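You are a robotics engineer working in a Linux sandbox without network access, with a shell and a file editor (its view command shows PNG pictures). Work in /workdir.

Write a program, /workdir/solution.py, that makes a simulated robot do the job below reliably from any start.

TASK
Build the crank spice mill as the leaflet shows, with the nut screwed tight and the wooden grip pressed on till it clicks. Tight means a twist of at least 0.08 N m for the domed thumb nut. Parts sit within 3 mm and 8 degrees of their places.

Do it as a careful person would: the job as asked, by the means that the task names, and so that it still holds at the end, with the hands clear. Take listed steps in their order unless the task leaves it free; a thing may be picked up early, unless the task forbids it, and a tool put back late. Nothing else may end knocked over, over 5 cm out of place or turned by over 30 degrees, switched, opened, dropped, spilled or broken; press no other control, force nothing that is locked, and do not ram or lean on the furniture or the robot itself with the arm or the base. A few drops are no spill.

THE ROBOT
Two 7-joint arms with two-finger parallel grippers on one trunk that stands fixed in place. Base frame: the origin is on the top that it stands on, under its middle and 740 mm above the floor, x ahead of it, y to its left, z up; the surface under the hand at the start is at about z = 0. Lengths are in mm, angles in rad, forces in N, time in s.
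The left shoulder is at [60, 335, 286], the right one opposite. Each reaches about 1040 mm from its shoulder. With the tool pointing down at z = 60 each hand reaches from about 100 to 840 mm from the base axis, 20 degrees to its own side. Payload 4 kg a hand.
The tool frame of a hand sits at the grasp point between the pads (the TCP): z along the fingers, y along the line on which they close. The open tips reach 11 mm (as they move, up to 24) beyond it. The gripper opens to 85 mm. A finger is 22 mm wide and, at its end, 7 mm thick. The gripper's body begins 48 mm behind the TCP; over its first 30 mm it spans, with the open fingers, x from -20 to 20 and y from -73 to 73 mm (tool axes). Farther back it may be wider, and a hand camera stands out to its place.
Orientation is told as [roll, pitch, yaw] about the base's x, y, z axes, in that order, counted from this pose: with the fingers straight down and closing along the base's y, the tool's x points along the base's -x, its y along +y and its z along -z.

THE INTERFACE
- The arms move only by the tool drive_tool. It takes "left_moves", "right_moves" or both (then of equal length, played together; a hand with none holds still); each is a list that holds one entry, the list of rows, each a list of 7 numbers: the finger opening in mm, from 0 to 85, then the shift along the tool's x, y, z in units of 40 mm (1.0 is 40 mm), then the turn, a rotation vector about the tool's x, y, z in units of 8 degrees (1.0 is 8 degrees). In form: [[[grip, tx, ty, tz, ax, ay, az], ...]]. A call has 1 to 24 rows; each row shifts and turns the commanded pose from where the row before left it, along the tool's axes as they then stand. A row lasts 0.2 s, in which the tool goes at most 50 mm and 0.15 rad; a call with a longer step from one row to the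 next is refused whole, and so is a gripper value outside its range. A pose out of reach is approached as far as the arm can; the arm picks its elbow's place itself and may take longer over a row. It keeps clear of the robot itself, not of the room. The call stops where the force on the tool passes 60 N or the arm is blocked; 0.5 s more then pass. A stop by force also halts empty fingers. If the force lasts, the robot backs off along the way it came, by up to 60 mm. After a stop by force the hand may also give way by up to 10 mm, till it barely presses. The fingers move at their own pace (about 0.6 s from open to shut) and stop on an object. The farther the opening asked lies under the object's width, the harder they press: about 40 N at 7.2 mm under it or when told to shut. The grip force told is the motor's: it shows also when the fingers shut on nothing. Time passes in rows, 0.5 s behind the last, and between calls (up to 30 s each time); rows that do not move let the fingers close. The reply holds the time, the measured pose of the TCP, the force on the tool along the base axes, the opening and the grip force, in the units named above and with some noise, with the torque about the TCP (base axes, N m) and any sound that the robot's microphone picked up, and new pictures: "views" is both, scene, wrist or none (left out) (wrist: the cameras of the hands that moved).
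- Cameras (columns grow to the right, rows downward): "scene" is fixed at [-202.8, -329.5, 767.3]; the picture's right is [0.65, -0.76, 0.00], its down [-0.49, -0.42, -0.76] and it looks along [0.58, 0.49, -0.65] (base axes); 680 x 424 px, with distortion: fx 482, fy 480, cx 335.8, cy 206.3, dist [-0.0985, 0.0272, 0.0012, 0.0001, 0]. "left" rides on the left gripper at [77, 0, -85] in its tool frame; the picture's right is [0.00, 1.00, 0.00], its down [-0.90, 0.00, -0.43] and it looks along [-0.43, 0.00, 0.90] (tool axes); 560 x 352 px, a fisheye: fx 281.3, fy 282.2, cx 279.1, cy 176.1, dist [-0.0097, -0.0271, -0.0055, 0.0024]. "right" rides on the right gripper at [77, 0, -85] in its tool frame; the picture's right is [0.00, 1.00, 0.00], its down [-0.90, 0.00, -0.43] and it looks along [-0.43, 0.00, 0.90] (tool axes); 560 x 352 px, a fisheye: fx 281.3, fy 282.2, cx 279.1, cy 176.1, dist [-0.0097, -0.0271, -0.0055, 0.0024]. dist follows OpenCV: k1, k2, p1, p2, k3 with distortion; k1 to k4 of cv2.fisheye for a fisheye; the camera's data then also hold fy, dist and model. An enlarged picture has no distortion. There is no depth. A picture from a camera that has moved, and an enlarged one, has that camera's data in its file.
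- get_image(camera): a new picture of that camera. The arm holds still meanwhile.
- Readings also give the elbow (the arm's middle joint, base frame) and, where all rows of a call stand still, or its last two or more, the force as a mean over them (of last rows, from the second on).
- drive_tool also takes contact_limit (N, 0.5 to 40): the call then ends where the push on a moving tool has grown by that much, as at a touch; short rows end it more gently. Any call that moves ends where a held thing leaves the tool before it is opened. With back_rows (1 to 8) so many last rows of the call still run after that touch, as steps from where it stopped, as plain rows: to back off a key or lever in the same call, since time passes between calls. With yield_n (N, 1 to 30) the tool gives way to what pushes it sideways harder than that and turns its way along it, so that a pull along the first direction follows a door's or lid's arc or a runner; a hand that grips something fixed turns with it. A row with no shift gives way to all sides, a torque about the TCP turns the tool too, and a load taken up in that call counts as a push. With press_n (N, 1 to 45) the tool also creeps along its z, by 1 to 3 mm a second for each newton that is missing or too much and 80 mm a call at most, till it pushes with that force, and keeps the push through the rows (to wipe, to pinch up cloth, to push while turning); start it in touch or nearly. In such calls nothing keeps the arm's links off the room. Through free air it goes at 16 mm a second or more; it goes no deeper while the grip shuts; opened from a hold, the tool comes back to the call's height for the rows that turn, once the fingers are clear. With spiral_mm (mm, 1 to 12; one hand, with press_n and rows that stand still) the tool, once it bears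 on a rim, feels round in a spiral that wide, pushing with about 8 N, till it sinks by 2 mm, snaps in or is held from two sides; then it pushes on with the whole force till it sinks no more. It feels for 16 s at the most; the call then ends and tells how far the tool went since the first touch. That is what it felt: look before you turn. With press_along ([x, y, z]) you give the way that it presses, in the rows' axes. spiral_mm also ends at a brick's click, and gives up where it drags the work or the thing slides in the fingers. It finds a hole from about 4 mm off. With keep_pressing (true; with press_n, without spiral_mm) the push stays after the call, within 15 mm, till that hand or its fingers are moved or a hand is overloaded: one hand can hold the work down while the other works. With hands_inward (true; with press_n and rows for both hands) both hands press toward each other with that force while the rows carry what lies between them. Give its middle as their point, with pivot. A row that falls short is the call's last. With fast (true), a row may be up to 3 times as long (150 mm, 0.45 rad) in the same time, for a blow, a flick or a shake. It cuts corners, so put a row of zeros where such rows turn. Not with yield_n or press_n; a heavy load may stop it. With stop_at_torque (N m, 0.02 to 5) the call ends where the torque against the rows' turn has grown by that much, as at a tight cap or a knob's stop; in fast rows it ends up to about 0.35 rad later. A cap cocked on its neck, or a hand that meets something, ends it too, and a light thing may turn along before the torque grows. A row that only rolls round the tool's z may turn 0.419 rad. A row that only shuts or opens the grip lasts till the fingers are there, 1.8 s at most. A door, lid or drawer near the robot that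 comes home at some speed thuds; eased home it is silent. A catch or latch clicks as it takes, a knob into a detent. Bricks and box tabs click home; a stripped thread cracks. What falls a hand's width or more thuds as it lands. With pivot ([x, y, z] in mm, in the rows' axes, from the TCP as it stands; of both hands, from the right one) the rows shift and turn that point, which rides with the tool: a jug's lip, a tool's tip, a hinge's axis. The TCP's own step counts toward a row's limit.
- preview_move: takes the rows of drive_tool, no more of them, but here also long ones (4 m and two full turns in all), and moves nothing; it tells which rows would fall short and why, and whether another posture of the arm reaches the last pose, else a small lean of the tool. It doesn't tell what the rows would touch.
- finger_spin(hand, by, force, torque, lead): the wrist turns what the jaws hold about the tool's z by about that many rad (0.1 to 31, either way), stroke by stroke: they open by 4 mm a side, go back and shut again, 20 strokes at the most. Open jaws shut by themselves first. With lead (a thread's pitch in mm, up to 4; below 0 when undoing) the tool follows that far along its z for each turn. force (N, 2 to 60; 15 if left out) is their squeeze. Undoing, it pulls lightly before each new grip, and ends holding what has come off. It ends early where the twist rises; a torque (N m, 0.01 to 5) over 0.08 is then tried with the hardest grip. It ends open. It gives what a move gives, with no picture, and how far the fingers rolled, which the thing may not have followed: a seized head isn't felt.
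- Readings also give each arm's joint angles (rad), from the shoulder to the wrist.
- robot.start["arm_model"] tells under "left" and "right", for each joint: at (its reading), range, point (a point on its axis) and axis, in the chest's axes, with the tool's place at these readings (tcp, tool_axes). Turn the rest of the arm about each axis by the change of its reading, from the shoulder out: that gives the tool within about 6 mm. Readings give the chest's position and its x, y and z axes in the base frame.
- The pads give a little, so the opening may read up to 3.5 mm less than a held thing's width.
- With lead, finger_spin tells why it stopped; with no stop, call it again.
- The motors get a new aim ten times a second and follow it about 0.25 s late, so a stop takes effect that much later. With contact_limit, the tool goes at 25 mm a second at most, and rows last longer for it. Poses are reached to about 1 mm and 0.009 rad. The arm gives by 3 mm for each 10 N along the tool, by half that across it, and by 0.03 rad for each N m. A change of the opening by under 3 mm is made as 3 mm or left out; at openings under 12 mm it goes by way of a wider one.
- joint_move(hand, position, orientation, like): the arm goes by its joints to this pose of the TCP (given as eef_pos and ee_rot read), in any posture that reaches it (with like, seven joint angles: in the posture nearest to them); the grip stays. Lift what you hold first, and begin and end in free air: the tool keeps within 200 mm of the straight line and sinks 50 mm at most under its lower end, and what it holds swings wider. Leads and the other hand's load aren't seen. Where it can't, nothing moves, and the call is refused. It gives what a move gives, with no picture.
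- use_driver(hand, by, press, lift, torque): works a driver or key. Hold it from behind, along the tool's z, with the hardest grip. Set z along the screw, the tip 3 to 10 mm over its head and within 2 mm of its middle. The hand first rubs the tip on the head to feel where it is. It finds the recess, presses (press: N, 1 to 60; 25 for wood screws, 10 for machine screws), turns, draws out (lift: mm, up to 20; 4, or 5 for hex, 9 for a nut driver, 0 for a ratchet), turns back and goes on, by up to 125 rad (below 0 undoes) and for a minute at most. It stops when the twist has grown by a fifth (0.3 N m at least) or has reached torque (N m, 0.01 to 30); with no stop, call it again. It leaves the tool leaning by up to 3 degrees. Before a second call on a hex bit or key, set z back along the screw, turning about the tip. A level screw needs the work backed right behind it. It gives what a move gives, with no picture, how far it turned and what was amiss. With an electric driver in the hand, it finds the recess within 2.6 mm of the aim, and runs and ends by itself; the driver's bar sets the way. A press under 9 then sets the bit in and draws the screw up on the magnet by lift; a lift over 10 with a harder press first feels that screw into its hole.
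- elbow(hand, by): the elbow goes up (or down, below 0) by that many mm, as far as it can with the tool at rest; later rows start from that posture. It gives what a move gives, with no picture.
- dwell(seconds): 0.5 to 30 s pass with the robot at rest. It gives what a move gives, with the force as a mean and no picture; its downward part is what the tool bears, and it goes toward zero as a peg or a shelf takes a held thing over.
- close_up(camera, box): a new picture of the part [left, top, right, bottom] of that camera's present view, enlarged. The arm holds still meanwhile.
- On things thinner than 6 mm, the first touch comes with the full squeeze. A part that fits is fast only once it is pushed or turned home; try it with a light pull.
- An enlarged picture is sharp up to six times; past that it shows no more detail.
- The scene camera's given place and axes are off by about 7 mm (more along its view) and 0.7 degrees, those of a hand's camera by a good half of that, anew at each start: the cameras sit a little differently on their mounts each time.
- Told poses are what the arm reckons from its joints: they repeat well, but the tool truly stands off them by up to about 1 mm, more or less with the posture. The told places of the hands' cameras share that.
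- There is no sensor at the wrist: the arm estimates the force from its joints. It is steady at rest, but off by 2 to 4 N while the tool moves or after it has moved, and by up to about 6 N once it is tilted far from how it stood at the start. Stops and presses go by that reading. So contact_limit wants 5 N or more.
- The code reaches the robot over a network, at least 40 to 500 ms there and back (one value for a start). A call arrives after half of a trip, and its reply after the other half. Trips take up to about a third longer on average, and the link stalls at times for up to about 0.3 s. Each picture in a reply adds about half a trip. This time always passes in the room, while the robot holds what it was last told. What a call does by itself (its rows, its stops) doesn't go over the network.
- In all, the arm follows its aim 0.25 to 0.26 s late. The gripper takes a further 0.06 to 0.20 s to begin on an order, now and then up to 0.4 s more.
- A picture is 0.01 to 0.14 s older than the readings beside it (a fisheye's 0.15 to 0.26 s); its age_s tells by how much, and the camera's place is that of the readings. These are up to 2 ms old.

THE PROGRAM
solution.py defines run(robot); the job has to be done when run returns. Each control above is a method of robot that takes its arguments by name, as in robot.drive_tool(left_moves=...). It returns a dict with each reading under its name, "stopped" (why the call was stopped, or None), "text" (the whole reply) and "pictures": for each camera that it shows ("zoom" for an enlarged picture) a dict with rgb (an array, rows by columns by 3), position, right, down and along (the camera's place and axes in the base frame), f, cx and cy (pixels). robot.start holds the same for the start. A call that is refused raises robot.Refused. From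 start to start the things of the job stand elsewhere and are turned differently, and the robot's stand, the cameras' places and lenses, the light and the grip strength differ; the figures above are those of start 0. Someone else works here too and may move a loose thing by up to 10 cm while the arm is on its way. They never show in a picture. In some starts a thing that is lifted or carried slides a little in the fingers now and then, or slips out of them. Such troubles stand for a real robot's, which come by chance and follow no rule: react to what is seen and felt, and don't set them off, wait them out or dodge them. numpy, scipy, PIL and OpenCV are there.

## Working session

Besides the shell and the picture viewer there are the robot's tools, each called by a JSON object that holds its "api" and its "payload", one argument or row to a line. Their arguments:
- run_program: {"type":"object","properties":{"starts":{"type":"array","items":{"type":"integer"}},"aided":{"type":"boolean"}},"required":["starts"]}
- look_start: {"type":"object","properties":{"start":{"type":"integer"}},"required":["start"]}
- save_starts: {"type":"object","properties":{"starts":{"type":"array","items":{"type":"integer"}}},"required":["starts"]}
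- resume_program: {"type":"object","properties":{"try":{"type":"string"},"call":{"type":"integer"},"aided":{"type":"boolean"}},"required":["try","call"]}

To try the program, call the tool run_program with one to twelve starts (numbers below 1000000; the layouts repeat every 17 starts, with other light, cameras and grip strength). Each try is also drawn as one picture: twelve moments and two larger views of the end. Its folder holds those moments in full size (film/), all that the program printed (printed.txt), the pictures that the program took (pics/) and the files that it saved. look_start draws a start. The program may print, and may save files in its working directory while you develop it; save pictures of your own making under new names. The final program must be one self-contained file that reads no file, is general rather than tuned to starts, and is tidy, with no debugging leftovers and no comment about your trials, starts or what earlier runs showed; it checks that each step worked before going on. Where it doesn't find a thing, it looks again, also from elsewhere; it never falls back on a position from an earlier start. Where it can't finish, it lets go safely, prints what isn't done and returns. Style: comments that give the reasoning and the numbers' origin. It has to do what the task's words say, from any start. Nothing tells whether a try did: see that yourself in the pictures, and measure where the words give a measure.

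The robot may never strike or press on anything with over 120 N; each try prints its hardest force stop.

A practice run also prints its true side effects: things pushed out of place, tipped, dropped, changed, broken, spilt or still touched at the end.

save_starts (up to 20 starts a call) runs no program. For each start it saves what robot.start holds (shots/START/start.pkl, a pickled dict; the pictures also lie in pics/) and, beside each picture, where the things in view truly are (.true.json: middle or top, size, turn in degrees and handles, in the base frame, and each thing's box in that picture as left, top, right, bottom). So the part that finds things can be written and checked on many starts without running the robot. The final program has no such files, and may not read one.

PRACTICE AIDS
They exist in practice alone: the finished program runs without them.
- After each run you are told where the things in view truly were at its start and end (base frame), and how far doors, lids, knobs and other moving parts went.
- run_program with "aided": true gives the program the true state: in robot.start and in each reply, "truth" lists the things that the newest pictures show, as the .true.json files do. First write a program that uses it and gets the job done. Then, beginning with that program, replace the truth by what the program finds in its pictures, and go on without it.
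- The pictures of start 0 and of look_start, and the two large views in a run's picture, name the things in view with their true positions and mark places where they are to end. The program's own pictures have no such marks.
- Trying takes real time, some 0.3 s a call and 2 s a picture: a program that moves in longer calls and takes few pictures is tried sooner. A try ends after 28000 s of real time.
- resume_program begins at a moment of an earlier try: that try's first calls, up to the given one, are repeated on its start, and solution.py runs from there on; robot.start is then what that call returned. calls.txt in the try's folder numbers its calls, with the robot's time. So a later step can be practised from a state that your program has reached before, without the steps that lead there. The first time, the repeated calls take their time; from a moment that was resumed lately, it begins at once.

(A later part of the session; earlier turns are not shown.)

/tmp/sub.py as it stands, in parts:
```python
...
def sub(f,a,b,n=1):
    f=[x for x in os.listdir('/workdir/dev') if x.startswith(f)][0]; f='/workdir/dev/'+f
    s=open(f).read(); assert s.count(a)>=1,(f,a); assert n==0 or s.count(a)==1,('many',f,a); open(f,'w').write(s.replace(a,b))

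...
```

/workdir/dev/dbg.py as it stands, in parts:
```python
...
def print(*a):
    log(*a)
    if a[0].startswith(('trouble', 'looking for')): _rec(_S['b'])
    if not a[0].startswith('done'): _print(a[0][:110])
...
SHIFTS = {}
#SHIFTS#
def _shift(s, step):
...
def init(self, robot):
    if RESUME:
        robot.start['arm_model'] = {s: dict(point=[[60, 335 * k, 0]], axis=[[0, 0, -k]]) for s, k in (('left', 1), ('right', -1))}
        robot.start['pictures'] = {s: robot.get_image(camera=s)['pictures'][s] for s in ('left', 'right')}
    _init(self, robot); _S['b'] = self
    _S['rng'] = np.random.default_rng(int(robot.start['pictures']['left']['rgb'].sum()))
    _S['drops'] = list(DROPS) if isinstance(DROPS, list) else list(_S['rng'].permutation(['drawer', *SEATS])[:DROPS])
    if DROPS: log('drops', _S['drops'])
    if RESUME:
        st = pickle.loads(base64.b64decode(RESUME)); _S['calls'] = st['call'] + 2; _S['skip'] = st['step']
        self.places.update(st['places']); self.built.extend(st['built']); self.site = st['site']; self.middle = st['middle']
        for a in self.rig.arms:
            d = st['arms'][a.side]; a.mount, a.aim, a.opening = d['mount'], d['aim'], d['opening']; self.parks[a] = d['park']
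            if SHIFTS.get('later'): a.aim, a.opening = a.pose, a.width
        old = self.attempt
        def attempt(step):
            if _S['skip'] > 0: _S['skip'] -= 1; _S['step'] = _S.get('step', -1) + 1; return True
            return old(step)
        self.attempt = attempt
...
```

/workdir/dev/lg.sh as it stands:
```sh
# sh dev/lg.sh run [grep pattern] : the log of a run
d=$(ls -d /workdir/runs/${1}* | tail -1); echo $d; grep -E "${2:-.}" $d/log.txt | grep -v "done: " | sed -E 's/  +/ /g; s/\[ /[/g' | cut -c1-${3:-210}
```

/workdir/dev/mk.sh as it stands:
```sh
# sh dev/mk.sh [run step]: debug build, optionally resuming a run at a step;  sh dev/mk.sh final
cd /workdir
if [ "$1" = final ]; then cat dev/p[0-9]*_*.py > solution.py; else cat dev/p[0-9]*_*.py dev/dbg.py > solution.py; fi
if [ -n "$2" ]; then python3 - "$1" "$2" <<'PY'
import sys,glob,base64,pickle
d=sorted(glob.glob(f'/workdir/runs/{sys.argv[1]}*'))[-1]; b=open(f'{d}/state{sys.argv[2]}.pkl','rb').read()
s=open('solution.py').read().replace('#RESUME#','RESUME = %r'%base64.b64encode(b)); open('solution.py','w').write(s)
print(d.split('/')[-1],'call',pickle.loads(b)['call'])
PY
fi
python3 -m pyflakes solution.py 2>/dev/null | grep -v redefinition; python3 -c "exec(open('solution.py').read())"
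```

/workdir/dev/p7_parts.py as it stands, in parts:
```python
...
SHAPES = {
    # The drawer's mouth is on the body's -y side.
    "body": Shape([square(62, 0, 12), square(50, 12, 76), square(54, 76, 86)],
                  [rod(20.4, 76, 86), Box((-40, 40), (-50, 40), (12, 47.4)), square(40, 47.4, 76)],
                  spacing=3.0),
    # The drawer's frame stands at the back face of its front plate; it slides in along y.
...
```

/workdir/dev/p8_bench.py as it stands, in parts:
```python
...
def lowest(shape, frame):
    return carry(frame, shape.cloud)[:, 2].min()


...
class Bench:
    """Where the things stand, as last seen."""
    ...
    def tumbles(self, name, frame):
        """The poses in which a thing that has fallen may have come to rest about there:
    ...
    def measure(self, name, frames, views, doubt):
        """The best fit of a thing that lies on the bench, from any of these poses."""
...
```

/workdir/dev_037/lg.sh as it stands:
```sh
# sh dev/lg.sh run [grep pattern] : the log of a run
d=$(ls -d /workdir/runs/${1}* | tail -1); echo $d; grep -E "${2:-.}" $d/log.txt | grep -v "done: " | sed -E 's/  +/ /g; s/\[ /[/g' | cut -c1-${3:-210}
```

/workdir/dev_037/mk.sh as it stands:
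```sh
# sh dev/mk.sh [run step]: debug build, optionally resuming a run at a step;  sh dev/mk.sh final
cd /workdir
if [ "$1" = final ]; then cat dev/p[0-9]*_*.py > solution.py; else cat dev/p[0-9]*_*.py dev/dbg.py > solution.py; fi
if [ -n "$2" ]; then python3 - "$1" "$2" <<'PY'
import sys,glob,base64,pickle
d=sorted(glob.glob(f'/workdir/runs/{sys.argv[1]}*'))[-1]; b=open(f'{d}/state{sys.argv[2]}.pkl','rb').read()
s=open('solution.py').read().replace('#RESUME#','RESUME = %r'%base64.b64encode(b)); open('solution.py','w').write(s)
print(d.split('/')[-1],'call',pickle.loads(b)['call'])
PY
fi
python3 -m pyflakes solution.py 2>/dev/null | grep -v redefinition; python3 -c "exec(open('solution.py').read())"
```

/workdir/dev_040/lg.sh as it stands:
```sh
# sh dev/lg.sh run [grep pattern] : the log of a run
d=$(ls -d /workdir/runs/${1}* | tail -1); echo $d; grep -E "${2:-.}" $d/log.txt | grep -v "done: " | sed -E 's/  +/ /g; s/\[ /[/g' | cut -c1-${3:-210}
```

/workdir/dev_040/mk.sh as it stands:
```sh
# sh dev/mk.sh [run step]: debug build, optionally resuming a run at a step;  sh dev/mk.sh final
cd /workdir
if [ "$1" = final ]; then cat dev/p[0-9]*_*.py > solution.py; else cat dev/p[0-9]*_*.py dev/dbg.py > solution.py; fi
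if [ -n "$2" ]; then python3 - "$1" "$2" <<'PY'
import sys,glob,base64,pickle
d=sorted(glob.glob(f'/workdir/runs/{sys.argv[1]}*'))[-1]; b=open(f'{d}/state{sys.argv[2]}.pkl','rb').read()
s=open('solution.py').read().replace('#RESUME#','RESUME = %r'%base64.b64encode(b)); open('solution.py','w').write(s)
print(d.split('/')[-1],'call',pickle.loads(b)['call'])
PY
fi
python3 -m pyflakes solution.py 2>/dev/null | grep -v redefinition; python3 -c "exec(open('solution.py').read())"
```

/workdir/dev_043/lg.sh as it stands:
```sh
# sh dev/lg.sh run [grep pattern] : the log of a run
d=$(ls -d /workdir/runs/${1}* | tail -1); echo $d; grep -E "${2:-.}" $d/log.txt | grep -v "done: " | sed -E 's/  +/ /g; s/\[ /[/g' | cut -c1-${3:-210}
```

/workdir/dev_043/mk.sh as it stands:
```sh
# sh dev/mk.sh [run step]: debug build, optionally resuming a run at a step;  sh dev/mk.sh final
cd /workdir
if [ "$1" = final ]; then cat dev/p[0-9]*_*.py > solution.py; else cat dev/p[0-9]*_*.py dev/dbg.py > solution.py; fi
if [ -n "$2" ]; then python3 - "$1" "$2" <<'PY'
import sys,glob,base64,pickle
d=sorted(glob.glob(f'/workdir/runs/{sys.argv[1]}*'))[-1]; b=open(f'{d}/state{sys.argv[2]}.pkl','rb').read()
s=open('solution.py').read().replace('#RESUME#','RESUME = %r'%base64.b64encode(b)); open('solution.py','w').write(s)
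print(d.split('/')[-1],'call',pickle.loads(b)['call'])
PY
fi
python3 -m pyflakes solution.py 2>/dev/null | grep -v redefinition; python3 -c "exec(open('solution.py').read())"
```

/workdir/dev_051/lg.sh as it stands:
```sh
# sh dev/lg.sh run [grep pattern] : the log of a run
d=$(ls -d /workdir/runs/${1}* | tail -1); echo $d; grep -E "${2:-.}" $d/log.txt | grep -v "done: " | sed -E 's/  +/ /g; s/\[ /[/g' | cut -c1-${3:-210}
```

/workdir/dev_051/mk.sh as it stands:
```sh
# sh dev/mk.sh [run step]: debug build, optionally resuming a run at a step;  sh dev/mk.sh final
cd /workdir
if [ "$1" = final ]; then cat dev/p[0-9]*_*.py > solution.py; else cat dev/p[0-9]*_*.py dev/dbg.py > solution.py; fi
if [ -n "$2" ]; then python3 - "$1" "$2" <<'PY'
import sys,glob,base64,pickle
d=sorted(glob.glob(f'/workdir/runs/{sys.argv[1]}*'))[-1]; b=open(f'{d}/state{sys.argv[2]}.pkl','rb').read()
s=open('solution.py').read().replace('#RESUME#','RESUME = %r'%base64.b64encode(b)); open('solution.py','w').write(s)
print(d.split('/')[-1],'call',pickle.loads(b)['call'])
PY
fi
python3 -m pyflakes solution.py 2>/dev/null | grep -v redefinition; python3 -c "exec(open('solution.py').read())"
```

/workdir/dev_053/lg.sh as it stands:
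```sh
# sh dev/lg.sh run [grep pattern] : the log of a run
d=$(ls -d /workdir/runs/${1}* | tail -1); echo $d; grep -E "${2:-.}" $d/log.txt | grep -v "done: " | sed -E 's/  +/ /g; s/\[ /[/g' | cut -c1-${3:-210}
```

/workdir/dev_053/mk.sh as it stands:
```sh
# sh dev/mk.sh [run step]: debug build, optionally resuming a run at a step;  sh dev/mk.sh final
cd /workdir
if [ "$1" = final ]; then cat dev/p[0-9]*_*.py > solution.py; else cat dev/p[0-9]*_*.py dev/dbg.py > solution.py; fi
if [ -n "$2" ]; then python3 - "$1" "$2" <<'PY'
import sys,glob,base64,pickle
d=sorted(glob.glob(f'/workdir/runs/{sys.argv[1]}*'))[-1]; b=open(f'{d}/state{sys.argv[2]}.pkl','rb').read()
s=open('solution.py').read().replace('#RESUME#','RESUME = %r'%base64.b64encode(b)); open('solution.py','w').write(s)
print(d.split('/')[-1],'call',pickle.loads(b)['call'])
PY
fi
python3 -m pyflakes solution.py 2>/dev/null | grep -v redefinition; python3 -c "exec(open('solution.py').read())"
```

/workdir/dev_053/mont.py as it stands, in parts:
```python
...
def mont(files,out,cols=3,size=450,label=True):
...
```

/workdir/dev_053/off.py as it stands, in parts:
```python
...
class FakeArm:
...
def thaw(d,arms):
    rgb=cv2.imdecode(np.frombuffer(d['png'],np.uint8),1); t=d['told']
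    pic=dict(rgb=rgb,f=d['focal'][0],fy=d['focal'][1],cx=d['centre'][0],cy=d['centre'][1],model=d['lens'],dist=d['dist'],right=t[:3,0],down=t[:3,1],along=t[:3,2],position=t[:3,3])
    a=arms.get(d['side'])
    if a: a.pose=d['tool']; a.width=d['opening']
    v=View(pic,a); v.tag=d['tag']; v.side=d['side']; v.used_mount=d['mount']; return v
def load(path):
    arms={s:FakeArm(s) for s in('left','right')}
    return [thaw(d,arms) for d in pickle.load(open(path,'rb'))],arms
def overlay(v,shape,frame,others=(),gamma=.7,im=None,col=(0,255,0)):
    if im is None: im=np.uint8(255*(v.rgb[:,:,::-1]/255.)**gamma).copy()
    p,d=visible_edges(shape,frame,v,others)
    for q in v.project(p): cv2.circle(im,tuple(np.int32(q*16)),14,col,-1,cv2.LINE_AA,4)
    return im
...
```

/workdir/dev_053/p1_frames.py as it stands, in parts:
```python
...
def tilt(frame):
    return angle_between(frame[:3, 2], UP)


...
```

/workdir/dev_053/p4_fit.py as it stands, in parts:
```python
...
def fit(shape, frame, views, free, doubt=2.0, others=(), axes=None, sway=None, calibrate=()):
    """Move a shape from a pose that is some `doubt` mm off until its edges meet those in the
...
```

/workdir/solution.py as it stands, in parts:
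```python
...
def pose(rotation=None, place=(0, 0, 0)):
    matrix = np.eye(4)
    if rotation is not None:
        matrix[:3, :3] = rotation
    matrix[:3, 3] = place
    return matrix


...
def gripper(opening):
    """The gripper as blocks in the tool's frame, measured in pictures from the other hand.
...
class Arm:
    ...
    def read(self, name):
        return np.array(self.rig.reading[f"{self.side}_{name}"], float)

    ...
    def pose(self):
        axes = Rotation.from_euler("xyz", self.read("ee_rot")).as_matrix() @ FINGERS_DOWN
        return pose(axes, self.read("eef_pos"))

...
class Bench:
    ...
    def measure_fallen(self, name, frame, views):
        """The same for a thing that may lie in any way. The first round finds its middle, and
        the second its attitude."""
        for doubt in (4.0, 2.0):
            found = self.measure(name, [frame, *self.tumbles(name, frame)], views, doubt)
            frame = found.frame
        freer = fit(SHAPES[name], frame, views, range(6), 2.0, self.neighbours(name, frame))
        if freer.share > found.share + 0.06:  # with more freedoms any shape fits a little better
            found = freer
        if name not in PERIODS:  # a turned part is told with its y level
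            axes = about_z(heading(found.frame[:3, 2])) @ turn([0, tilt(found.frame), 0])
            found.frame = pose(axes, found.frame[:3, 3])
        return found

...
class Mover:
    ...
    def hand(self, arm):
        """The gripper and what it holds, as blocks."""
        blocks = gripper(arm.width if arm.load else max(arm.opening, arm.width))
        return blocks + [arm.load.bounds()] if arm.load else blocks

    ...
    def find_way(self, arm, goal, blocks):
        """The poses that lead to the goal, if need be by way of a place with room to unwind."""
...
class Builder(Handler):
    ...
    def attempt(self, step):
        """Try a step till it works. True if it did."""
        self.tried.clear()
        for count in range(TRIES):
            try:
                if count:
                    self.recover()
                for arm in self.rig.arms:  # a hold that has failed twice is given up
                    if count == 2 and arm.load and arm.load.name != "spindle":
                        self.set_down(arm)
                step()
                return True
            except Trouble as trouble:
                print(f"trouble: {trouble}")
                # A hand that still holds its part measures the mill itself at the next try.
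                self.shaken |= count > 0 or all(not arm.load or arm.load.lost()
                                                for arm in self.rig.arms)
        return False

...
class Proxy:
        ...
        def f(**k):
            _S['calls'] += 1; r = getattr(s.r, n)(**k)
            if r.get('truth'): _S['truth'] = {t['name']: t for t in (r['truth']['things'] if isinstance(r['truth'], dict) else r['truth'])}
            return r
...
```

{"api": "resume_program", "payload": {
  "try": "054_start160",
  "call": 504
}}

```text
start 160: the program ran to its end; ended at 1556 s after 247 calls; force stops 0; side effects: none; picture: runs/055_start160/film.png
truly, at the start (base frame, mm): mill body middle [397.0, 95.0, 43.0], turned -125.0 degrees; grounds drawer middle [296.0, 332.0, 24.0], turned 176.0 degrees; ring burr middle [168.0, 340.0, 15.0], turned -129.0 degrees; burr spindle middle [476.0, 280.0, 78.0], turned -90.0 degrees; brass hopper middle [406.0, 380.0, 29.0], turned -90.0 degrees; hopper cover middle [296.0, -105.0, 17.0], turned -90.0 degrees; spacer collar middle [401.0, -80.0, 10.0], turned -90.0 degrees; setting ring middle [401.0, -135.0, 9.0], turned -90.0 degrees; crank arm middle [404.0, -51.0, 20.0], turned -169.0 degrees; domed thumb nut middle [401.0, -193.0, 14.0], turned -90.0 degrees; crank grip middle [142.0, -188.0, 17.0], turned -144.0 degrees; crank tray middle [376.0, -135.0, 7.0], turned -90.0 degrees; leaflet middle [645.0, 97.0, 133.0], turned -89.0 degrees; burr tray middle [376.0, 330.0, 8.0], turned -90.0 degrees
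truly, at the end (base frame, mm): mill body middle [400.0, 96.0, 43.0], turned -91.0 degrees; grounds drawer middle [380.0, 96.0, 32.0], turned -91.0 degrees; burr spindle middle [401.0, 97.0, 125.0], turned 4.0 degrees; brass hopper middle [400.0, 97.0, 111.0], turned -120.0 degrees; hopper cover middle [401.0, 97.0, 143.0], turned 30.0 degrees; setting ring middle [401.0, 98.0, 173.0], turned -13.0 degrees; crank arm middle [398.0, 138.0, 186.0], turned 94.0 degrees; domed thumb nut middle [209.0, 64.0, 11.0], turned 65.0 degrees; crank grip middle [142.0, -188.0, 17.0], turned -144.0 degrees; burr tray middle [376.0, 330.0, 8.0], turned -90.0 degrees; crank tray middle [376.0, -135.0, 7.0], turned -90.0 degrees
the nut is not where it was
trouble: the nut catches 5.8 mm over its seat
trouble: the nut catches 6.0 mm over its seat
trouble: the nut catches 5.3 mm over its seat
trouble: the nut catches 5.1 mm over its seat
trouble: the nut catches 5.2 mm over its seat
trouble: the nut catches 5.1 mm over its seat
not done: screw the nut tight; press the grip on; point the crank
```

```bash
cd /workdir; sh dev/lg.sh 055 '.' 170 | head -50
```

```text
/workdir/runs/055_start160
[474 v0 1062s] STEP 10 real 913s
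[481 v2 1082s] crank [0.59 0.68] [399.4 96.2 180.2][1.1 7.2 94.4] 
[487 v4 1098s] inspect right nut False [0.03 0.03] [401.3 -192.4 4. ][0. 0. 0.] 
[487 v4 1098s] the nut is not where it was
[487 v4 1098s] seek nut
[487 v4 1098s] round nut [401.04 -193.13 0. ] 
[495 v8 1114s] inspect right nut False [0.11 0.1 ] [356.2 15.4 0. ][0. 0. 0.] 
[504 v10 1136s] inspect left nut True [0.45 0.46] [285.1 -214.5 4. ][0. 0. 0.] 
[504 v10 1136s] grasp nut left cost 0.0 [285.1 -214.5 29.5][180. 0. -90.] open 38.3 strain 0.0
[511 v12 1147s] held nut w 24.5 [0.51] [286.2 -213.3 4. ][-0.1 0. -0.1] J [-1. 1. 0.3 1.3 -0.3 0.9 -0.2] 
[514 v13 1153s] check nut 0.6 
[516 v13 1158s] lower True [210.2 65.9 -0.5][-0.1 0.2 -30. ] F [0.5 -1.8 2.1]
[516 v13 1158s] release nut [210.2 65.9 -0.5][-0.1 0.2 -30. ] J [-0.8 0.6 0.3 2.3 -0.6 0.3 -0.5]
[525 v15 1184s] inspect right nut True [0.5 0.45] [208.2 62. 0. ][0. 0. -30.] 
[525 v15 1184s] grasp nut right cost 0.0 [208.2 62. 25.5][180. 0. 150.] open 38.3 strain 0.0
[539 v17 1202s] held nut w 23.5 [0.48] [208.4 60.9 0.5][-0.1 3.9 -30. ] J [1. 0.7 -0.3 1.9 0.4 0.5 1.1] 
[543 v18 1212s] check nut 0.59 
[544 v19 1212s] entry [0.77] [399.5 96.2 51. ][0. 0. 94.4] 
[551 v19 1224s] lower True [399.5 96.3 198.1][-0.1 0. -135.1] F [-0.6 2.5 1.5]
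[552 v19 1225s] lower True [399.6 96.4 198.1][-0.1 0. -135.1] F [-1.5 3.3 1.3]
[553 v19 1227s] lower True [399.3 96.5 198.1][-0.2 0. -135.1] F [-1.4 2.2 2.2]
[554 v19 1228s] trouble: the nut catches 5.8 mm over its seat
[554 v19 1228s] at sink < put_on < screw_nut_on < attempt [('left', '[296.9 559.1 246.5][-179.9 0.1 44.3]', 36.0), ('right', '[400.3 97. 233.4][-179.9 0. 44.9]', 23.1)]
[554 v19 1228s] load nut [399.1 96.2 207.9][-0.1 0. -135.1] 
[557 v19 1235s] berth right [384.9 -329.2 246. ][179.7 -0.1 -10.3] [0.4 0.1 0.4 2. -0. 1.1 -0.1]
[560 v20 1244s] berth right [385. -329. 245.9][179.7 -0.1 -10.2] [0.4 0.1 0.4 2. -0. 1.1 -0.1]
[562 v21 1249s] crank [0.69 0.6 ] [400.2 97.1 180.5][0.8 8.4 94.4] 
[567 v22 1262s] check nut 0.57 
[568 v23 1262s] entry [0.76] [400. 97.7 51. ][0. 0. 93.9] 
[575 v23 1272s] lower True [400.2 97.9 198.3][0.1 0. -135. ] F [-1.3 1.4 2.1]
[576 v23 1274s] lower True [400.4 97.9 198.3][0.1 0.3 -135. ] F [-1.4 1.7 1.1]
[577 v23 1276s] lower True [400.6 98.2 198.3][0.1 -0.2 -135. ] F [-1.1 1.2 1. ]
[578 v23 1277s] trouble: the nut catches 6.0 mm over its seat
[578 v23 1277s] at sink < put_on < screw_nut_on < attempt [('left', '[295.9 559.4 245.9][-179.6 -0.3 44.3]', 85.3), ('right', '[401.3 98.3 233.4][179.9 0.2 45. ]', 23.1)]
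[578 v23 1277s] load nut [400.1 97.4 207.9][0.1 -0.2 -135. ] 
[581 v24 1283s] check nut 0.62 
[583 v24 1288s] lower False [149.5 36.7 0.2][0.1 -0.3 150.1] F [-0.2 1.9 0.7]
[583 v24 1288s] release nut [149.5 36.7 0.2][0.1 -0.3 150.1] J [1.5 0.6 0.2 2.1 -0.3 0.4 -1.5]
[592 v26 1306s] inspect left body True [0.57 0.63] [399.7 95.9 0. ][0. 0. -90.8] 
[599 v28 1326s] crank [0.58 0.67] [400.2 97.8 180.8][1.3 8. 94.3] 
[604 v30 1337s] inspect right nut True [0.45 0.46] [151.3 37. 0. ][0. 0. 150.] 
[604 v30 1337s] grasp nut right cost 0.0 [151.3 37. 25.5][180. 0. -30.] open 38.3 strain 0.0
[614 v32 1351s] held nut w 23.1 [0.51] [151. 35.9 0.3][-0. 4.2 149.8] J [1.6 0.7 0.3 2.1 -0.5 0.5 -1.4] 
[617 v33 1357s] check nut 0.56 
[618 v34 1357s] entry [0.7] [400.3 97.6 51. ][0. 0. 100.] 
[621 v34 1364s] lower True [400.5 97.8 197.6][-0.1 0. -149.9] F [0.6 0.6 2. ]
[622 v34 1366s] lower True [400.6 97.8 197.6][-0.1 0. -149.9] F [-0.4 0.3 1.8]
[623 v34 1367s] lower True [400.7 97.8 197.6][-0.1 0. -149.9] F [-0.5 0.4 1.3]
[624 v34 1368s] trouble: the nut catches 5.3 mm over its seat
```

```bash
cd /workdir; cat > /tmp/e.py <<'E'
exec(open('/tmp/sub.py').read())
sub('p9d', '''                    if count == 2 and arm.load and arm.load.name != "spindle":
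''', '''                    if count == 2 and arm.load and arm.load.name != "spindle":
                        self.bench.upset.add(arm.load.name)  # it may be the wrong way up
''')
s=open('dev/dbg.py').read()
s=s.replace("        old = self.attempt\n","        for n, at in SHIFTS.get('upset', {}).items(): self.bench.upset.add(n); self.places[n] = pose(None, at)\n        old = self.attempt\n")
open('dev/dbg.py','w').write(s)
E
python3 /tmp/e.py; sh dev/mk.sh 054_start160 10; sed -i "s/#SHIFTS#/SHIFTS = {'later': 1, 'end': 11, 'upset': {'nut': (399, -149, 4)}}/" solution.py; tail -2 runs/055_start160/calls.txt
```

```text
054_start160 call 472
750 1551.6 s drive_tool
751 1556.3 s drive_tool
```

{"api": "resume_program", "payload": {
  "try": "054_start160",
  "call": 504,
  "aided": true
}}

```text
start 160: the program ran to its end; ended at 1144 s after 31 calls; force stops 0; side effects: none; picture: runs/056_start160/film.png
truly, at the start (base frame, mm): mill body middle [397.0, 95.0, 43.0], turned -125.0 degrees; grounds drawer middle [296.0, 332.0, 24.0], turned 176.0 degrees; ring burr middle [168.0, 340.0, 15.0], turned -129.0 degrees; burr spindle middle [476.0, 280.0, 78.0], turned -90.0 degrees; brass hopper middle [406.0, 380.0, 29.0], turned -90.0 degrees; hopper cover middle [296.0, -105.0, 17.0], turned -90.0 degrees; spacer collar middle [401.0, -80.0, 10.0], turned -90.0 degrees; setting ring middle [401.0, -135.0, 9.0], turned -90.0 degrees; crank arm middle [404.0, -51.0, 20.0], turned -169.0 degrees; domed thumb nut middle [401.0, -193.0, 14.0], turned -90.0 degrees; crank grip middle [142.0, -188.0, 17.0], turned -144.0 degrees; crank tray middle [376.0, -135.0, 7.0], turned -90.0 degrees; leaflet middle [645.0, 97.0, 133.0], turned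 -89.0 degrees; burr tray middle [376.0, 330.0, 8.0], turned -90.0 degrees
truly, at the end (base frame, mm): mill body middle [400.0, 96.0, 43.0], turned -91.0 degrees; grounds drawer middle [380.0, 96.0, 32.0], turned -91.0 degrees; burr spindle middle [400.0, 96.0, 125.0], turned 4.0 degrees; brass hopper middle [400.0, 96.0, 111.0], turned -120.0 degrees; hopper cover middle [400.0, 96.0, 143.0], turned 30.0 degrees; setting ring middle [400.0, 96.0, 173.0], turned -15.0 degrees; crank arm middle [397.0, 136.0, 187.0], turned 95.0 degrees; domed thumb nut middle [286.0, -215.0, 15.0], turned 70.0 degrees; crank grip middle [142.0, -188.0, 17.0], turned -144.0 degrees; crank tray middle [376.0, -135.0, 7.0], turned -90.0 degrees
the nut is not where it was
Traceback (most recent call last):
  File "solution.py", line 2819, in run
    try: _run(Proxy(robot))
         ~~~~^^^^^^^^^^^^^^
  File "solution.py", line 2636, in run
    undone = builder.build()
  File "solution.py", line 2614, in build
    while undone and self.attempt(steps[undone[0]]):
                     ~~~~~~~~~~~~^^^^^^^^^^^^^^^^^^
  File "solution.py", line 2806, in attempt
    return old(step)
  File "solution.py", line 2659, in new
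    try: r = old(self, *a, **k)
             ~~~^^^^^^^^^^^^^^^
  File "solution.py", line 2659, in new
    try: r = old(self, *a, **k)
             ~~~^^^^^^^^^^^^^^^
  File "solution.py", line 2596, in attempt
    step()
    ~~~~^^
  File "solution.py", line 2481, in screw_nut_on
    self.put_on("nut")
    ~~~~~~~~~~~^^^^^^^
  File "solution.py", line 2366, in put_on
    arm = self.fetch(name)
  File "solution.py", line 1981, in fetch
    arm = next((arm for arm in self.rig.arms if arm.load), None) or self.pick(name)
                                                                    ~~~~~~~~~^^^^^^
  File "solution.py", line 1860, in pick
    self.grasp(name, arm, grasp, opening)
    ~~~~~~~~~~^^^^^^^^^^^^^^^^^^^^^^^^^^^
  File "solution.py", line 2659, in new
    try: r = old(self, *a, **k)
             ~~~^^^^^^^^^^^^^^^
  File "solution.py", line 2659, in new
    try: r = old(self, *a, **k)
             ~~~^^^^^^^^^^^^^^^
  File "solution.py", line 1877, in grasp
    self.travel(arm, tool @ back, opening)
    ~~~~~~~~~~~^^^^^^^^^^^^^^^^^^^^^^^^^^^
  File "solution.py", line 1257, in travel
    self.cross(arm, goal, opening)
    ~~~~~~~~~~^^^^^^^^^^^^^^^^^^^^
  File "solution.py", line 1272, in cross
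    way = self.find_way(arm, goal, self.hand(arm) + gripper(opening) * (opening != arm.opening))
                                                    ~~~~~~~~~~~~~~~~~^~~~~~~~~~~~~~~~~~~~~~~~~~
TypeError: can't multiply sequence by non-int of type 'numpy.bool'
```

```bash
cd /workdir; sh dev/lg.sh 056 'nut|trouble' 190 | head -40
```

```text
/workdir/runs/056_start160
[489 v5 1103s] inspect right nut False [0.04 0.03 0.07] [387.5 -153. 20.5][-117.9 14.9 -78.6] TRUE d[-109.9 -64.9 -1. ] yaw 70 tilt 117
[489 v5 1103s] the nut is not where it was
[489 v5 1103s] seek nut
[489 v5 1103s] round nut [399. -149. 0.] TRUE [286.0, -215.0, 15.0]
[503 v10 1144s] inspect left nut True [0.63 0.63 0.76] [277.1 -213.7 20.1][150. 58.5 133.8] TRUE d[0.2 0.6 -0.6] yaw 70 tilt 117
[503 v10 1144s] grasp nut left cost 6.5 [284.4 -215.3 31. ][-180. 0. -102.1] open 32.34469731060671 strain 0.0
```

```bash
cd /workdir; grep -nE "(\]|\)|built) \* \([^()]*(<|>|==|!=| in |not )" dev/p*.py | cut -c1-170; grep -nE "\[:1 \+ \(|\] \* [a-z]" dev/p*.py | cut -c1-150; sed -n '/def cross/,/def find_way/p' dev/p9a_mover.py
```

```text
dev/p8_bench.py:55:    turns += [(-1.7, 0, 0), (1.7, 0, 0)] * (name == "crank")
dev/p9a_mover.py:85:        way = self.find_way(arm, goal, self.hand(arm) + gripper(opening) * (opening != arm.opening))
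dev/p9b_finder.py:56:                wide += [arm.snap()] * (height > 250)
dev/p9b_finder.py:180:        left_out = (name, *TRAYS, *self.built * (name == "body"))
dev/p3_shape.py:98:                    found.append(line_edge(radius * ray + height * UP, far[0] * ray + far[1] * UP,
dev/p3_shape.py:169:        aside = np.linalg.norm(points + nearest[:, None] * sight - self.middle, axis=1)
dev/p3_shape.py:174:        hidden[near] = self.holds(points[near, None] + steps[..., None] * sight[near, None]).any(1)
dev/p4_fit.py:51:        lines = pixels[:, None] + steps[None, :, None] * across[:, None]
dev/p6_arm.py:155:        rows = self.rows_to(list(goals) + [goals[-1]] * rest, step, turn_step)
dev/p6_arm.py:195:        like = self.posture(goal)[0] * self.mirror
dev/p6_arm.py:209:        told = self.read("joint angles")[6] * self.mirror[6]
dev/p6_arm.py:222:        if abs(joints[2] * np.sin(joints[1])) > 0.25:
dev/p8_bench.py:22:        clear = sample(clear_pixels(view), pixel[None, None])[0, 0] * view.shows(pixel)
dev/p9a_mover.py:97:        roll = arm.read("joint angles")[6] * arm.mirror[6]
dev/p9b_finder.py:187:                       for floor in LEDGES[:1 + ("cover" in self.built)]]
dev/p9d_builder.py:252:                  for out in range(0, 91, 6) for droop in (0, 0.12)[:1 + (out > 30)]]
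    def cross(self, arm, goal, opening=None):
        """Empty jaws go to the new opening on the way across, when they are clear."""
        opening = arm.opening if arm.load or opening is None else opening
        way = self.find_way(arm, goal, self.hand(arm) + gripper(opening) * (opening != arm.opening))
        if opening != arm.opening and way[0][2, 3] > arm.aim[2, 3] + 1:
            arm.go(way[0])
        arm.opening = opening
        for part in np.array_split(way, len(way) // 14 + 1):
            arm.go(*part, rest=1)
            # An aim that was taken from a reading 0.009 rad off strays 5 mm across the bench.
            arm.aim = blend(arm.aim, arm.pose, 0.5)
            arm.raise_elbow()

    def find_way(self, arm, goal, blocks):
```

```bash
cd /workdir; cat > /tmp/e.py <<'E'
exec(open('/tmp/sub.py').read())
sub('p9a', '''        way = self.find_way(arm, goal, self.hand(arm) + gripper(opening) * (opening != arm.opening))
''', '''        blocks = self.hand(arm) + (gripper(opening) if opening != arm.opening else [])
        way = self.find_way(arm, goal, blocks)
''')
E
python3 /tmp/e.py; sh dev/mk.sh 054_start160 10; sed -i "s/#SHIFTS#/SHIFTS = {'later': 1, 'end': 11, 'upset': {'nut': (286, -215, 4)}}/" solution.py
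```

```text
054_start160 call 472
```

{"api": "resume_program", "payload": {
  "try": "054_start160",
  "call": 504,
  "aided": true
}}

```text
start 160: the program ran to its end; ended at 1832 s after 237 calls; force stops 0; side effects: none; picture: runs/057_start160/film.png
truly, at the start (base frame, mm): mill body middle [397.0, 95.0, 43.0], turned -125.0 degrees; grounds drawer middle [296.0, 332.0, 24.0], turned 176.0 degrees; ring burr middle [168.0, 340.0, 15.0], turned -129.0 degrees; burr spindle middle [476.0, 280.0, 78.0], turned -90.0 degrees; brass hopper middle [406.0, 380.0, 29.0], turned -90.0 degrees; hopper cover middle [296.0, -105.0, 17.0], turned -90.0 degrees; spacer collar middle [401.0, -80.0, 10.0], turned -90.0 degrees; setting ring middle [401.0, -135.0, 9.0], turned -90.0 degrees; crank arm middle [404.0, -51.0, 20.0], turned -169.0 degrees; domed thumb nut middle [401.0, -193.0, 14.0], turned -90.0 degrees; crank grip middle [142.0, -188.0, 17.0], turned -144.0 degrees; crank tray middle [376.0, -135.0, 7.0], turned -90.0 degrees; leaflet middle [645.0, 97.0, 133.0], turned -89.0 degrees; burr tray middle [376.0, 330.0, 8.0], turned -90.0 degrees
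truly, at the end (base frame, mm): mill body middle [400.0, 96.0, 43.0], turned -91.0 degrees; grounds drawer middle [380.0, 96.0, 32.0], turned -91.0 degrees; burr spindle middle [400.0, 97.0, 125.0], turned -4.0 degrees; brass hopper middle [400.0, 96.0, 111.0], turned -120.0 degrees; hopper cover middle [400.0, 97.0, 143.0], turned 30.0 degrees; setting ring middle [400.0, 98.0, 173.0], turned -16.0 degrees; crank arm middle [398.0, 137.0, 189.0], turned 92.0 degrees; domed thumb nut middle [399.0, 99.0, 198.0], turned -17.0 degrees; crank grip middle [142.0, -188.0, 17.0], turned -144.0 degrees; burr tray middle [376.0, 330.0, 8.0], turned -90.0 degrees; leaflet middle [645.0, 97.0, 133.0], turned -89.0 degrees; crank tray middle [376.0, -135.0, 7.0], turned -90.0 degrees
trouble: the fingers met something on their way down to the nut
gave up seeking
```

```bash
cd /workdir; sh dev/lg.sh 057 'nut|trouble' 180 | head -30
```

```text
/workdir/runs/057_start160
[493 v5 1114s] inspect left nut True [0.73 0.72 0.68] [276.9 -213.2 18.7][157.1 61.2 141.9] TRUE d[0.3 0.1 0.7] yaw 70 tilt 117
[493 v5 1114s] grasp nut left cost 6.5 [284.4 -215.2 31.4][-180. 0. -102.9] open 32.3446973106067 strain 0.0
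[499 v6 1133s] trouble: the fingers met something on their way down to the nut
[499 v6 1133s] at grasp < pick < fetch < put_on < screw_nut_on < attempt [('left', '[284.2 -215.3 70.5][180. -0.2 -103. ]', 32.0), ('right', '[384.6 -389. 244.7][-179.7 -0.1 -10.3]
[524 v13 1193s] inspect left nut True [0.7 0.72 0.66] [277.1 -213.3 18.2][-170.3 63.4 178. ] TRUE d[0.2 0.3 1.2] yaw 70 tilt 117
[524 v13 1193s] grasp nut left cost 6.5 [284.4 -214.9 29.2][-180. 0. -102.8] open 32.269266126485505 strain 0.0
[534 v15 1214s] held nut w 24.5 [0.73] [277.4 -212.6 18.5][179.4 64.1 165.6] J [-1.1 1. 0.2 1.3 -0.2 0.9 -0.5] TRUE d[-0.1 -0.3 0.9] yaw 70 tilt 117
[539 v16 1248s] check nut 0.74 TRUE d[0.1 1.2 1.5] yaw -110 tilt 116
[541 v16 1253s] release nut [279. 63.3 15.3][178.8 64.3 -14.8] J [-1.2 0.6 -0.4 2.2 0.6 0.4 1.7]
[554 v19 1284s] inspect right nut True [0.76 0.73 0.74] [278.6 63.7 14.5][168.9 62.5 -25.8] TRUE d[-0.9 0.2 1. ] yaw -110 tilt 117
[554 v19 1284s] grasp nut right cost 2.7 [255.5 69.2 24.4][180. 48.2 166.6] open 38.3 strain 0.0
[566 v21 1312s] held nut w 23.1 [0.71] [279.9 63.2 16. ][-177.1 59.4 -11.1] J [1.7 1. 0.2 1.8 0.9 0.9 0.5] TRUE d[-2.6 0.6 0.1] yaw -110 tilt 116
[571 v22 1353s] check nut 0.73 SLID [0.2 -0.1 0.6][-0.2 0.8 -0. ] TRUE d[1.9 -0.5 1. ] yaw 61 tilt 88
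[573 v22 1358s] release nut [141.6 -18.8 11.4][-117.8 89.8 -147.9] J [1.1 0.6 0.2 2.3 -1.1 0.4 -0.5]
[582 v25 1373s] inspect right nut True [0.62 0.63 0.45] [146.1 -21.1 18.1][-163.2 29.3 177.9] TRUE d[1.3 -0.8 2.3] yaw 60 tilt 90
[582 v25 1373s] grasp nut right cost 3.4 [157.6 -27.4 25.9][180. 37.2 -27. ] open 38.3 strain 0.0
[588 v27 1392s] held nut w 23.1 [0.54] [145.2 -21.9 19. ][176.5 34.1 153. ] J [0.6 0.8 -0.1 2.2 -0.9 0.6 -0.3] TRUE d[1.5 -0.1 1.2] yaw 62 tilt 90
[594 v28 1436s] check nut 0.66 SLID [7.1 0.3 -1.3][0.7 8.9 0.5] TRUE d[-0.8 0.6 9.9] yaw -111 tilt 34
[596 v28 1441s] release nut [218.7 30.8 10.4][116.5 89.9 -93.5] J [0.5 0.8 -0.4 2. -0.4 0.5 2.1]
[604 v31 1454s] inspect right nut True [0.57 0.67 0.69] [216.9 32.6 0.9][-1.7 2.3 133.9] TRUE d[0.6 0.3 -0.9] yaw -103 tilt 0
[604 v31 1454s] grasp nut right cost 0.0 [216.9 32.5 25.5][180. 0. -45.] open 38.3 strain 0.0
[615 v33 1484s] held nut w 24.1 [0.66] [216.4 32.5 0.1][0.4 0.3 0.1] J [1.3 0.7 0.3 2. -0.3 0.5 -1.6] TRUE d[0.3 -0.3 -0.3] yaw -103 tilt 0
[618 v34 1492s] check nut 0.73 TRUE d[0.4 0.4 0.3] yaw -13 tilt 0
```

```bash
cd /workdir; sh dev/lg.sh 057 'spin|STOP' 120 | tail -5; cat > /tmp/nut.py <<'E'
exec(open('/workdir/dev/off.py').read())
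run='/workdir/runs/057_start160'
D=pickle.load(open(run+'/D.pkl','rb')); F=pickle.load(open(run+'/F.pkl','rb'))
arms={s:FakeArm(s) for s in('left','right')}; ims=[]
for i in (2,10,16,22,28):
    V=[thaw(D[j],arms) for j in (i,i+1,i+2)]; V[0].arm.mount=D[i]['mount']
    b=Bench(); b.places=dict(D[i]['places']); b.upset.add('nut'); sh=SHAPES['nut']; fr=b.places['nut']
    for doubt in (4.,2.):
        res=sorted((b.measure('nut',[s],V,doubt) for s in [fr,*b.tumbles('nut',fr)]),key=share_of,reverse=True); fr=res[0].frame
        print(i,doubt,[(round(r.share,2),round(float(tilt(r.frame)),2)) for r in res[:5]])
    free=[fit(sh,r.frame,V,range(6),2.0) for r in res[:6]]
    print('   free',[(round(r.share,2),round(float(tilt(r.frame)),2),round(float(lowest(sh,r.frame)),1)) for r in free])
    if i==22: ims+=[overlay(v,sh,F[i]['frame']) for v in V]
mont(ims,'/tmp/a.png',3,300)
E
OMP_NUM_THREADS=1 python3 /tmp/nut.py
```

```text
[694 v35 1783s] spin 2.007 2 [399.9 95.5 212.6][179.9 -0.2 -5.7] 35.7 [0.9 0.6 0. 1.3 -0. 1.2 -1. ]
[699 v35 1804s] STOP finger_spin the twist at the wrist rose to the torque asked for
[699 v35 1804s] spin 0.314 2 [399.5 96.1 213.4][-179.9 0. 81.6] 36.4 [0.7 0.7 -0.3 1.3 0.2 1.3 0.4]
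[704 v35 1823s] STOP finger_spin the twist at the wrist rose to the torque asked for
[704 v35 1823s] spin 0.349 2 [399.3 95.6 212.7][-179.9 -0.1 81.1] 36.4 [0.7 0.7 -0.3 1.3 0.2 1.2 0.4]
2 4.0 [(0.66, 2.04), (0.66, 2.04), (0.48, 2.55), (0.48, 2.55), (0.48, 1.57)]
2 2.0 [(0.66, 2.04), (0.66, 2.04), (0.66, 2.04), (0.48, 1.57), (0.46, 0.22)]
   free [(0.71, 2.03, 3.2), (0.71, 2.03, 3.1), (0.71, 2.03, 3.0), (0.48, 1.64, 4.5), (0.45, 0.29, 3.9), (0.48, 3.0, 0.6)]
10 4.0 [(0.63, 2.04), (0.63, 2.04), (0.61, 2.04), (0.47, 1.57), (0.47, 2.55)]
10 2.0 [(0.63, 2.04), (0.62, 2.04), (0.61, 2.04), (0.47, 1.57), (0.46, 2.55)]
   free [(0.7, 2.03, 2.5), (0.7, 2.03, 2.5), (0.7, 2.03, 2.5), (0.49, 1.5, 4.4), (0.45, 2.75, 1.6), (0.46, 1.59, 4.6)]
16 4.0 [(0.68, 2.02), (0.64, 2.04), (0.63, 2.04), (0.48, 3.14), (0.46, 1.57)]
16 2.0 [(0.68, 2.02), (0.64, 2.04), (0.63, 2.04), (0.47, 3.14), (0.47, 1.57)]
   free [(0.74, 2.04, -1.3), (0.75, 2.04, -1.4), (0.69, 2.08, -2.2), (0.43, 2.94, -3.2), (0.49, 1.52, -0.4), (0.51, 0.25, -4.0)]
22 4.0 [(0.55, 1.57), (0.55, 1.57), (0.54, 2.55), (0.54, 1.57), (0.53, 0.22)]
22 2.0 [(0.55, 2.55), (0.55, 1.57), (0.55, 1.57), (0.55, 2.55), (0.53, 0.22)]
   free [(0.57, 2.56, -1.3), (0.62, 1.67, -0.9), (0.63, 1.67, -1.1), (0.57, 2.56, -1.5), (0.54, 0.19, 2.2), (0.56, 2.97, -4.2)]
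28 4.0 [(0.61, 0.0), (0.54, 0.22), (0.54, 0.22), (0.53, 0.22), (0.52, 0.22)]
28 2.0 [(0.61, 0.0), (0.61, 0.0), (0.55, 0.22), (0.51, 0.22), (0.49, 0.22)]
   free [(0.65, 0.05, 0.3), (0.65, 0.05, 0.3), (0.62, 0.09, 0.6), (0.6, 0.1, -0.5), (0.52, 0.22, -3.7), (0.55, 1.61, -2.7)]
```

View /tmp/a.png

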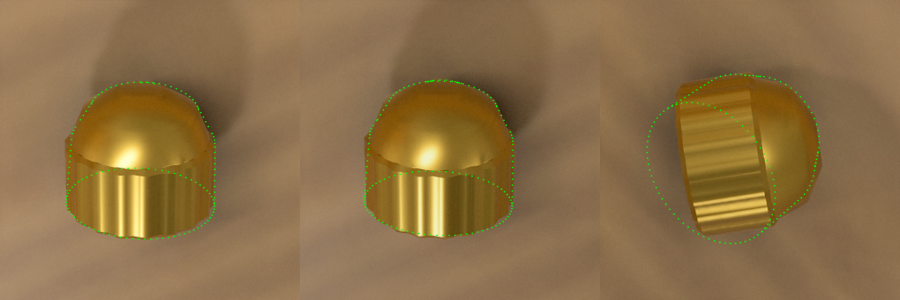

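```bash
cd /workdir; cat > /tmp/e.py <<'E'
exec(open('/tmp/sub.py').read())
sub('p8', '''        the second its attitude."""
        for doubt in (4.0, 2.0):
            found = self.measure(name, [frame, *self.tumbles(name, frame)], views, doubt)
            frame = found.frame
''', '''        the second its attitude. A wrong one may suit one view well, so the worst view counts."""
        for doubt in (4.0, 2.0):
            found = max((self.measure(name, [start], views, doubt)
                         for start in (frame, *self.tumbles(name, frame))),
                        key=lambda each: each.share + min(each.shares, default=0))
            frame = found.frame
''')
E
python3 /tmp/e.py; cat > /tmp/nut.py <<'E'
exec(open('/workdir/dev/off.py').read())
run='/workdir/runs/057_start160'
D=pickle.load(open(run+'/D.pkl','rb'))
arms={s:FakeArm(s) for s in('left','right')}
for i in (2,10,16,22,28):
    V=[thaw(D[j],arms) for j in (i,i+1,i+2)]; V[0].arm.mount=D[i]['mount']
    b=Bench(); b.places=dict(D[i]['places']); b.upset.add('nut'); f=b.measure_fallen('nut',b.places['nut'],V); print(i,f.shares,round(float(tilt(f.frame)),2))
E
OMP_NUM_THREADS=1 python3 /tmp/nut.py; sh dev/mk.sh 054_start160 10; sed -i "s/#SHIFTS#/SHIFTS = {'later': 1, 'end': 11, 'upset': {'nut': (209, 64, 0)}}/" solution.py
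```

```text
2 [0.63 0.69 0.67] 2.04
10 [0.7  0.72 0.66] 2.03
16 [0.76 0.73 0.74] 2.04
22 [0.61 0.61 0.66] 1.67
28 [0.55 0.62 0.64] 0.0
054_start160 call 472
```

{"api": "resume_program", "payload": {
  "try": "055_start160",
  "call": 751,
  "aided": true
}}

```text
start 160: the program ran to its end; ended at 2137 s after 184 calls; force stops 0; side effects: none; picture: runs/058_start160/film.png
truly, at the start (base frame, mm): mill body middle [397.0, 95.0, 43.0], turned -125.0 degrees; grounds drawer middle [296.0, 332.0, 24.0], turned 176.0 degrees; ring burr middle [168.0, 340.0, 15.0], turned -129.0 degrees; burr spindle middle [476.0, 280.0, 78.0], turned -90.0 degrees; brass hopper middle [406.0, 380.0, 29.0], turned -90.0 degrees; hopper cover middle [296.0, -105.0, 17.0], turned -90.0 degrees; spacer collar middle [401.0, -80.0, 10.0], turned -90.0 degrees; setting ring middle [401.0, -135.0, 9.0], turned -90.0 degrees; crank arm middle [404.0, -51.0, 20.0], turned -169.0 degrees; domed thumb nut middle [401.0, -193.0, 14.0], turned -90.0 degrees; crank grip middle [142.0, -188.0, 17.0], turned -144.0 degrees; crank tray middle [376.0, -135.0, 7.0], turned -90.0 degrees; leaflet middle [645.0, 97.0, 133.0], turned -89.0 degrees; burr tray middle [376.0, 330.0, 8.0], turned -90.0 degrees
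truly, at the end (base frame, mm): mill body middle [400.0, 96.0, 43.0], turned -91.0 degrees; grounds drawer middle [380.0, 96.0, 32.0], turned -91.0 degrees; burr spindle middle [400.0, 97.0, 125.0], turned -1.0 degrees; brass hopper middle [400.0, 97.0, 111.0], turned -120.0 degrees; hopper cover middle [399.0, 97.0, 143.0], turned 30.0 degrees; spacer collar middle [400.0, 97.0, 162.0], turned -135.0 degrees; setting ring middle [400.0, 97.0, 173.0], turned -14.0 degrees; crank arm middle [398.0, 137.0, 188.0], turned 92.0 degrees; domed thumb nut middle [399.0, 98.0, 198.0], turned -106.0 degrees; crank grip middle [142.0, -188.0, 17.0], turned -144.0 degrees; burr tray middle [376.0, 330.0, 8.0], turned -90.0 degrees; leaflet middle [645.0, 97.0, 133.0], turned -89.0 degrees; crank tray middle [376.0, -135.0, 7.0], turned -90.0 degrees
gave up seeking
```

```bash
cd /workdir; sh dev/lg.sh 058 'inspect.*nut|grasp nut|release nut|trouble|STOP' 170 | head -24
```

```text
/workdir/runs/058_start160
[487 v5 1591s] inspect right nut True [0.67 0.58 0.68] [198.7 63.4 15.1][-119.8 -28.8 -72.3] TRUE d[0.3 0.2 0.2] yaw 64 tilt 117
[487 v5 1591s] grasp nut left cost 3.4 [208.1 63.5 25.4][180. 8. 1.8] open 38.3 strain 0.0
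[503 v8 1656s] release nut [260.4 -114.6 15.8][-35.6 89.6 -35.7] J [-1.5 0.8 -0.2 1.8 -0.5 0.5 1.8]
[515 v11 1684s] inspect right nut True [0.65 0.55 0.66] [261. -114.1 16.4][-138.1 82.7 -139.3] TRUE d[0. 0.3 0.5] yaw 90 tilt 90
[515 v11 1684s] grasp nut right cost 0.85 [287.5 -114.7 28.7][180. 46.8 -1.4] open 38.3 strain 0.0
[528 v14 1719s] release nut [210.3 65.4 -1.3][0. -0. -29.9] J [1.8 1. 0.2 1.6 0.6 1.2 -2.6]
[541 v17 1750s] inspect right nut True [0.58 0.64 0.65] [209.7 65.1 0. ][0. 0. 6.] TRUE d[0.3 0.9 -0. ] yaw 104 tilt 0
[541 v17 1750s] grasp nut right cost 0.0 [209.7 65.2 25.5][180. 0. 180.] open 38.3 strain 0.0
[646 v21 2110s] STOP finger_spin the twist at the wrist rose to the torque asked for
[648 v21 2125s] STOP finger_spin the twist at the wrist rose to the torque asked for
```

```bash
cd /workdir; rm -rf dev_058; cp -r dev dev_058; sh dev/mk.sh; sed -i "s/#DROPS#/DROPS = ['ring burr', 'collar', 'nut', 'grip']/" solution.py; grep -n "^DROPS" solution.py
```

```text
2767:DROPS = 0
2768:DROPS = ['ring burr', 'collar', 'nut', 'grip']
```

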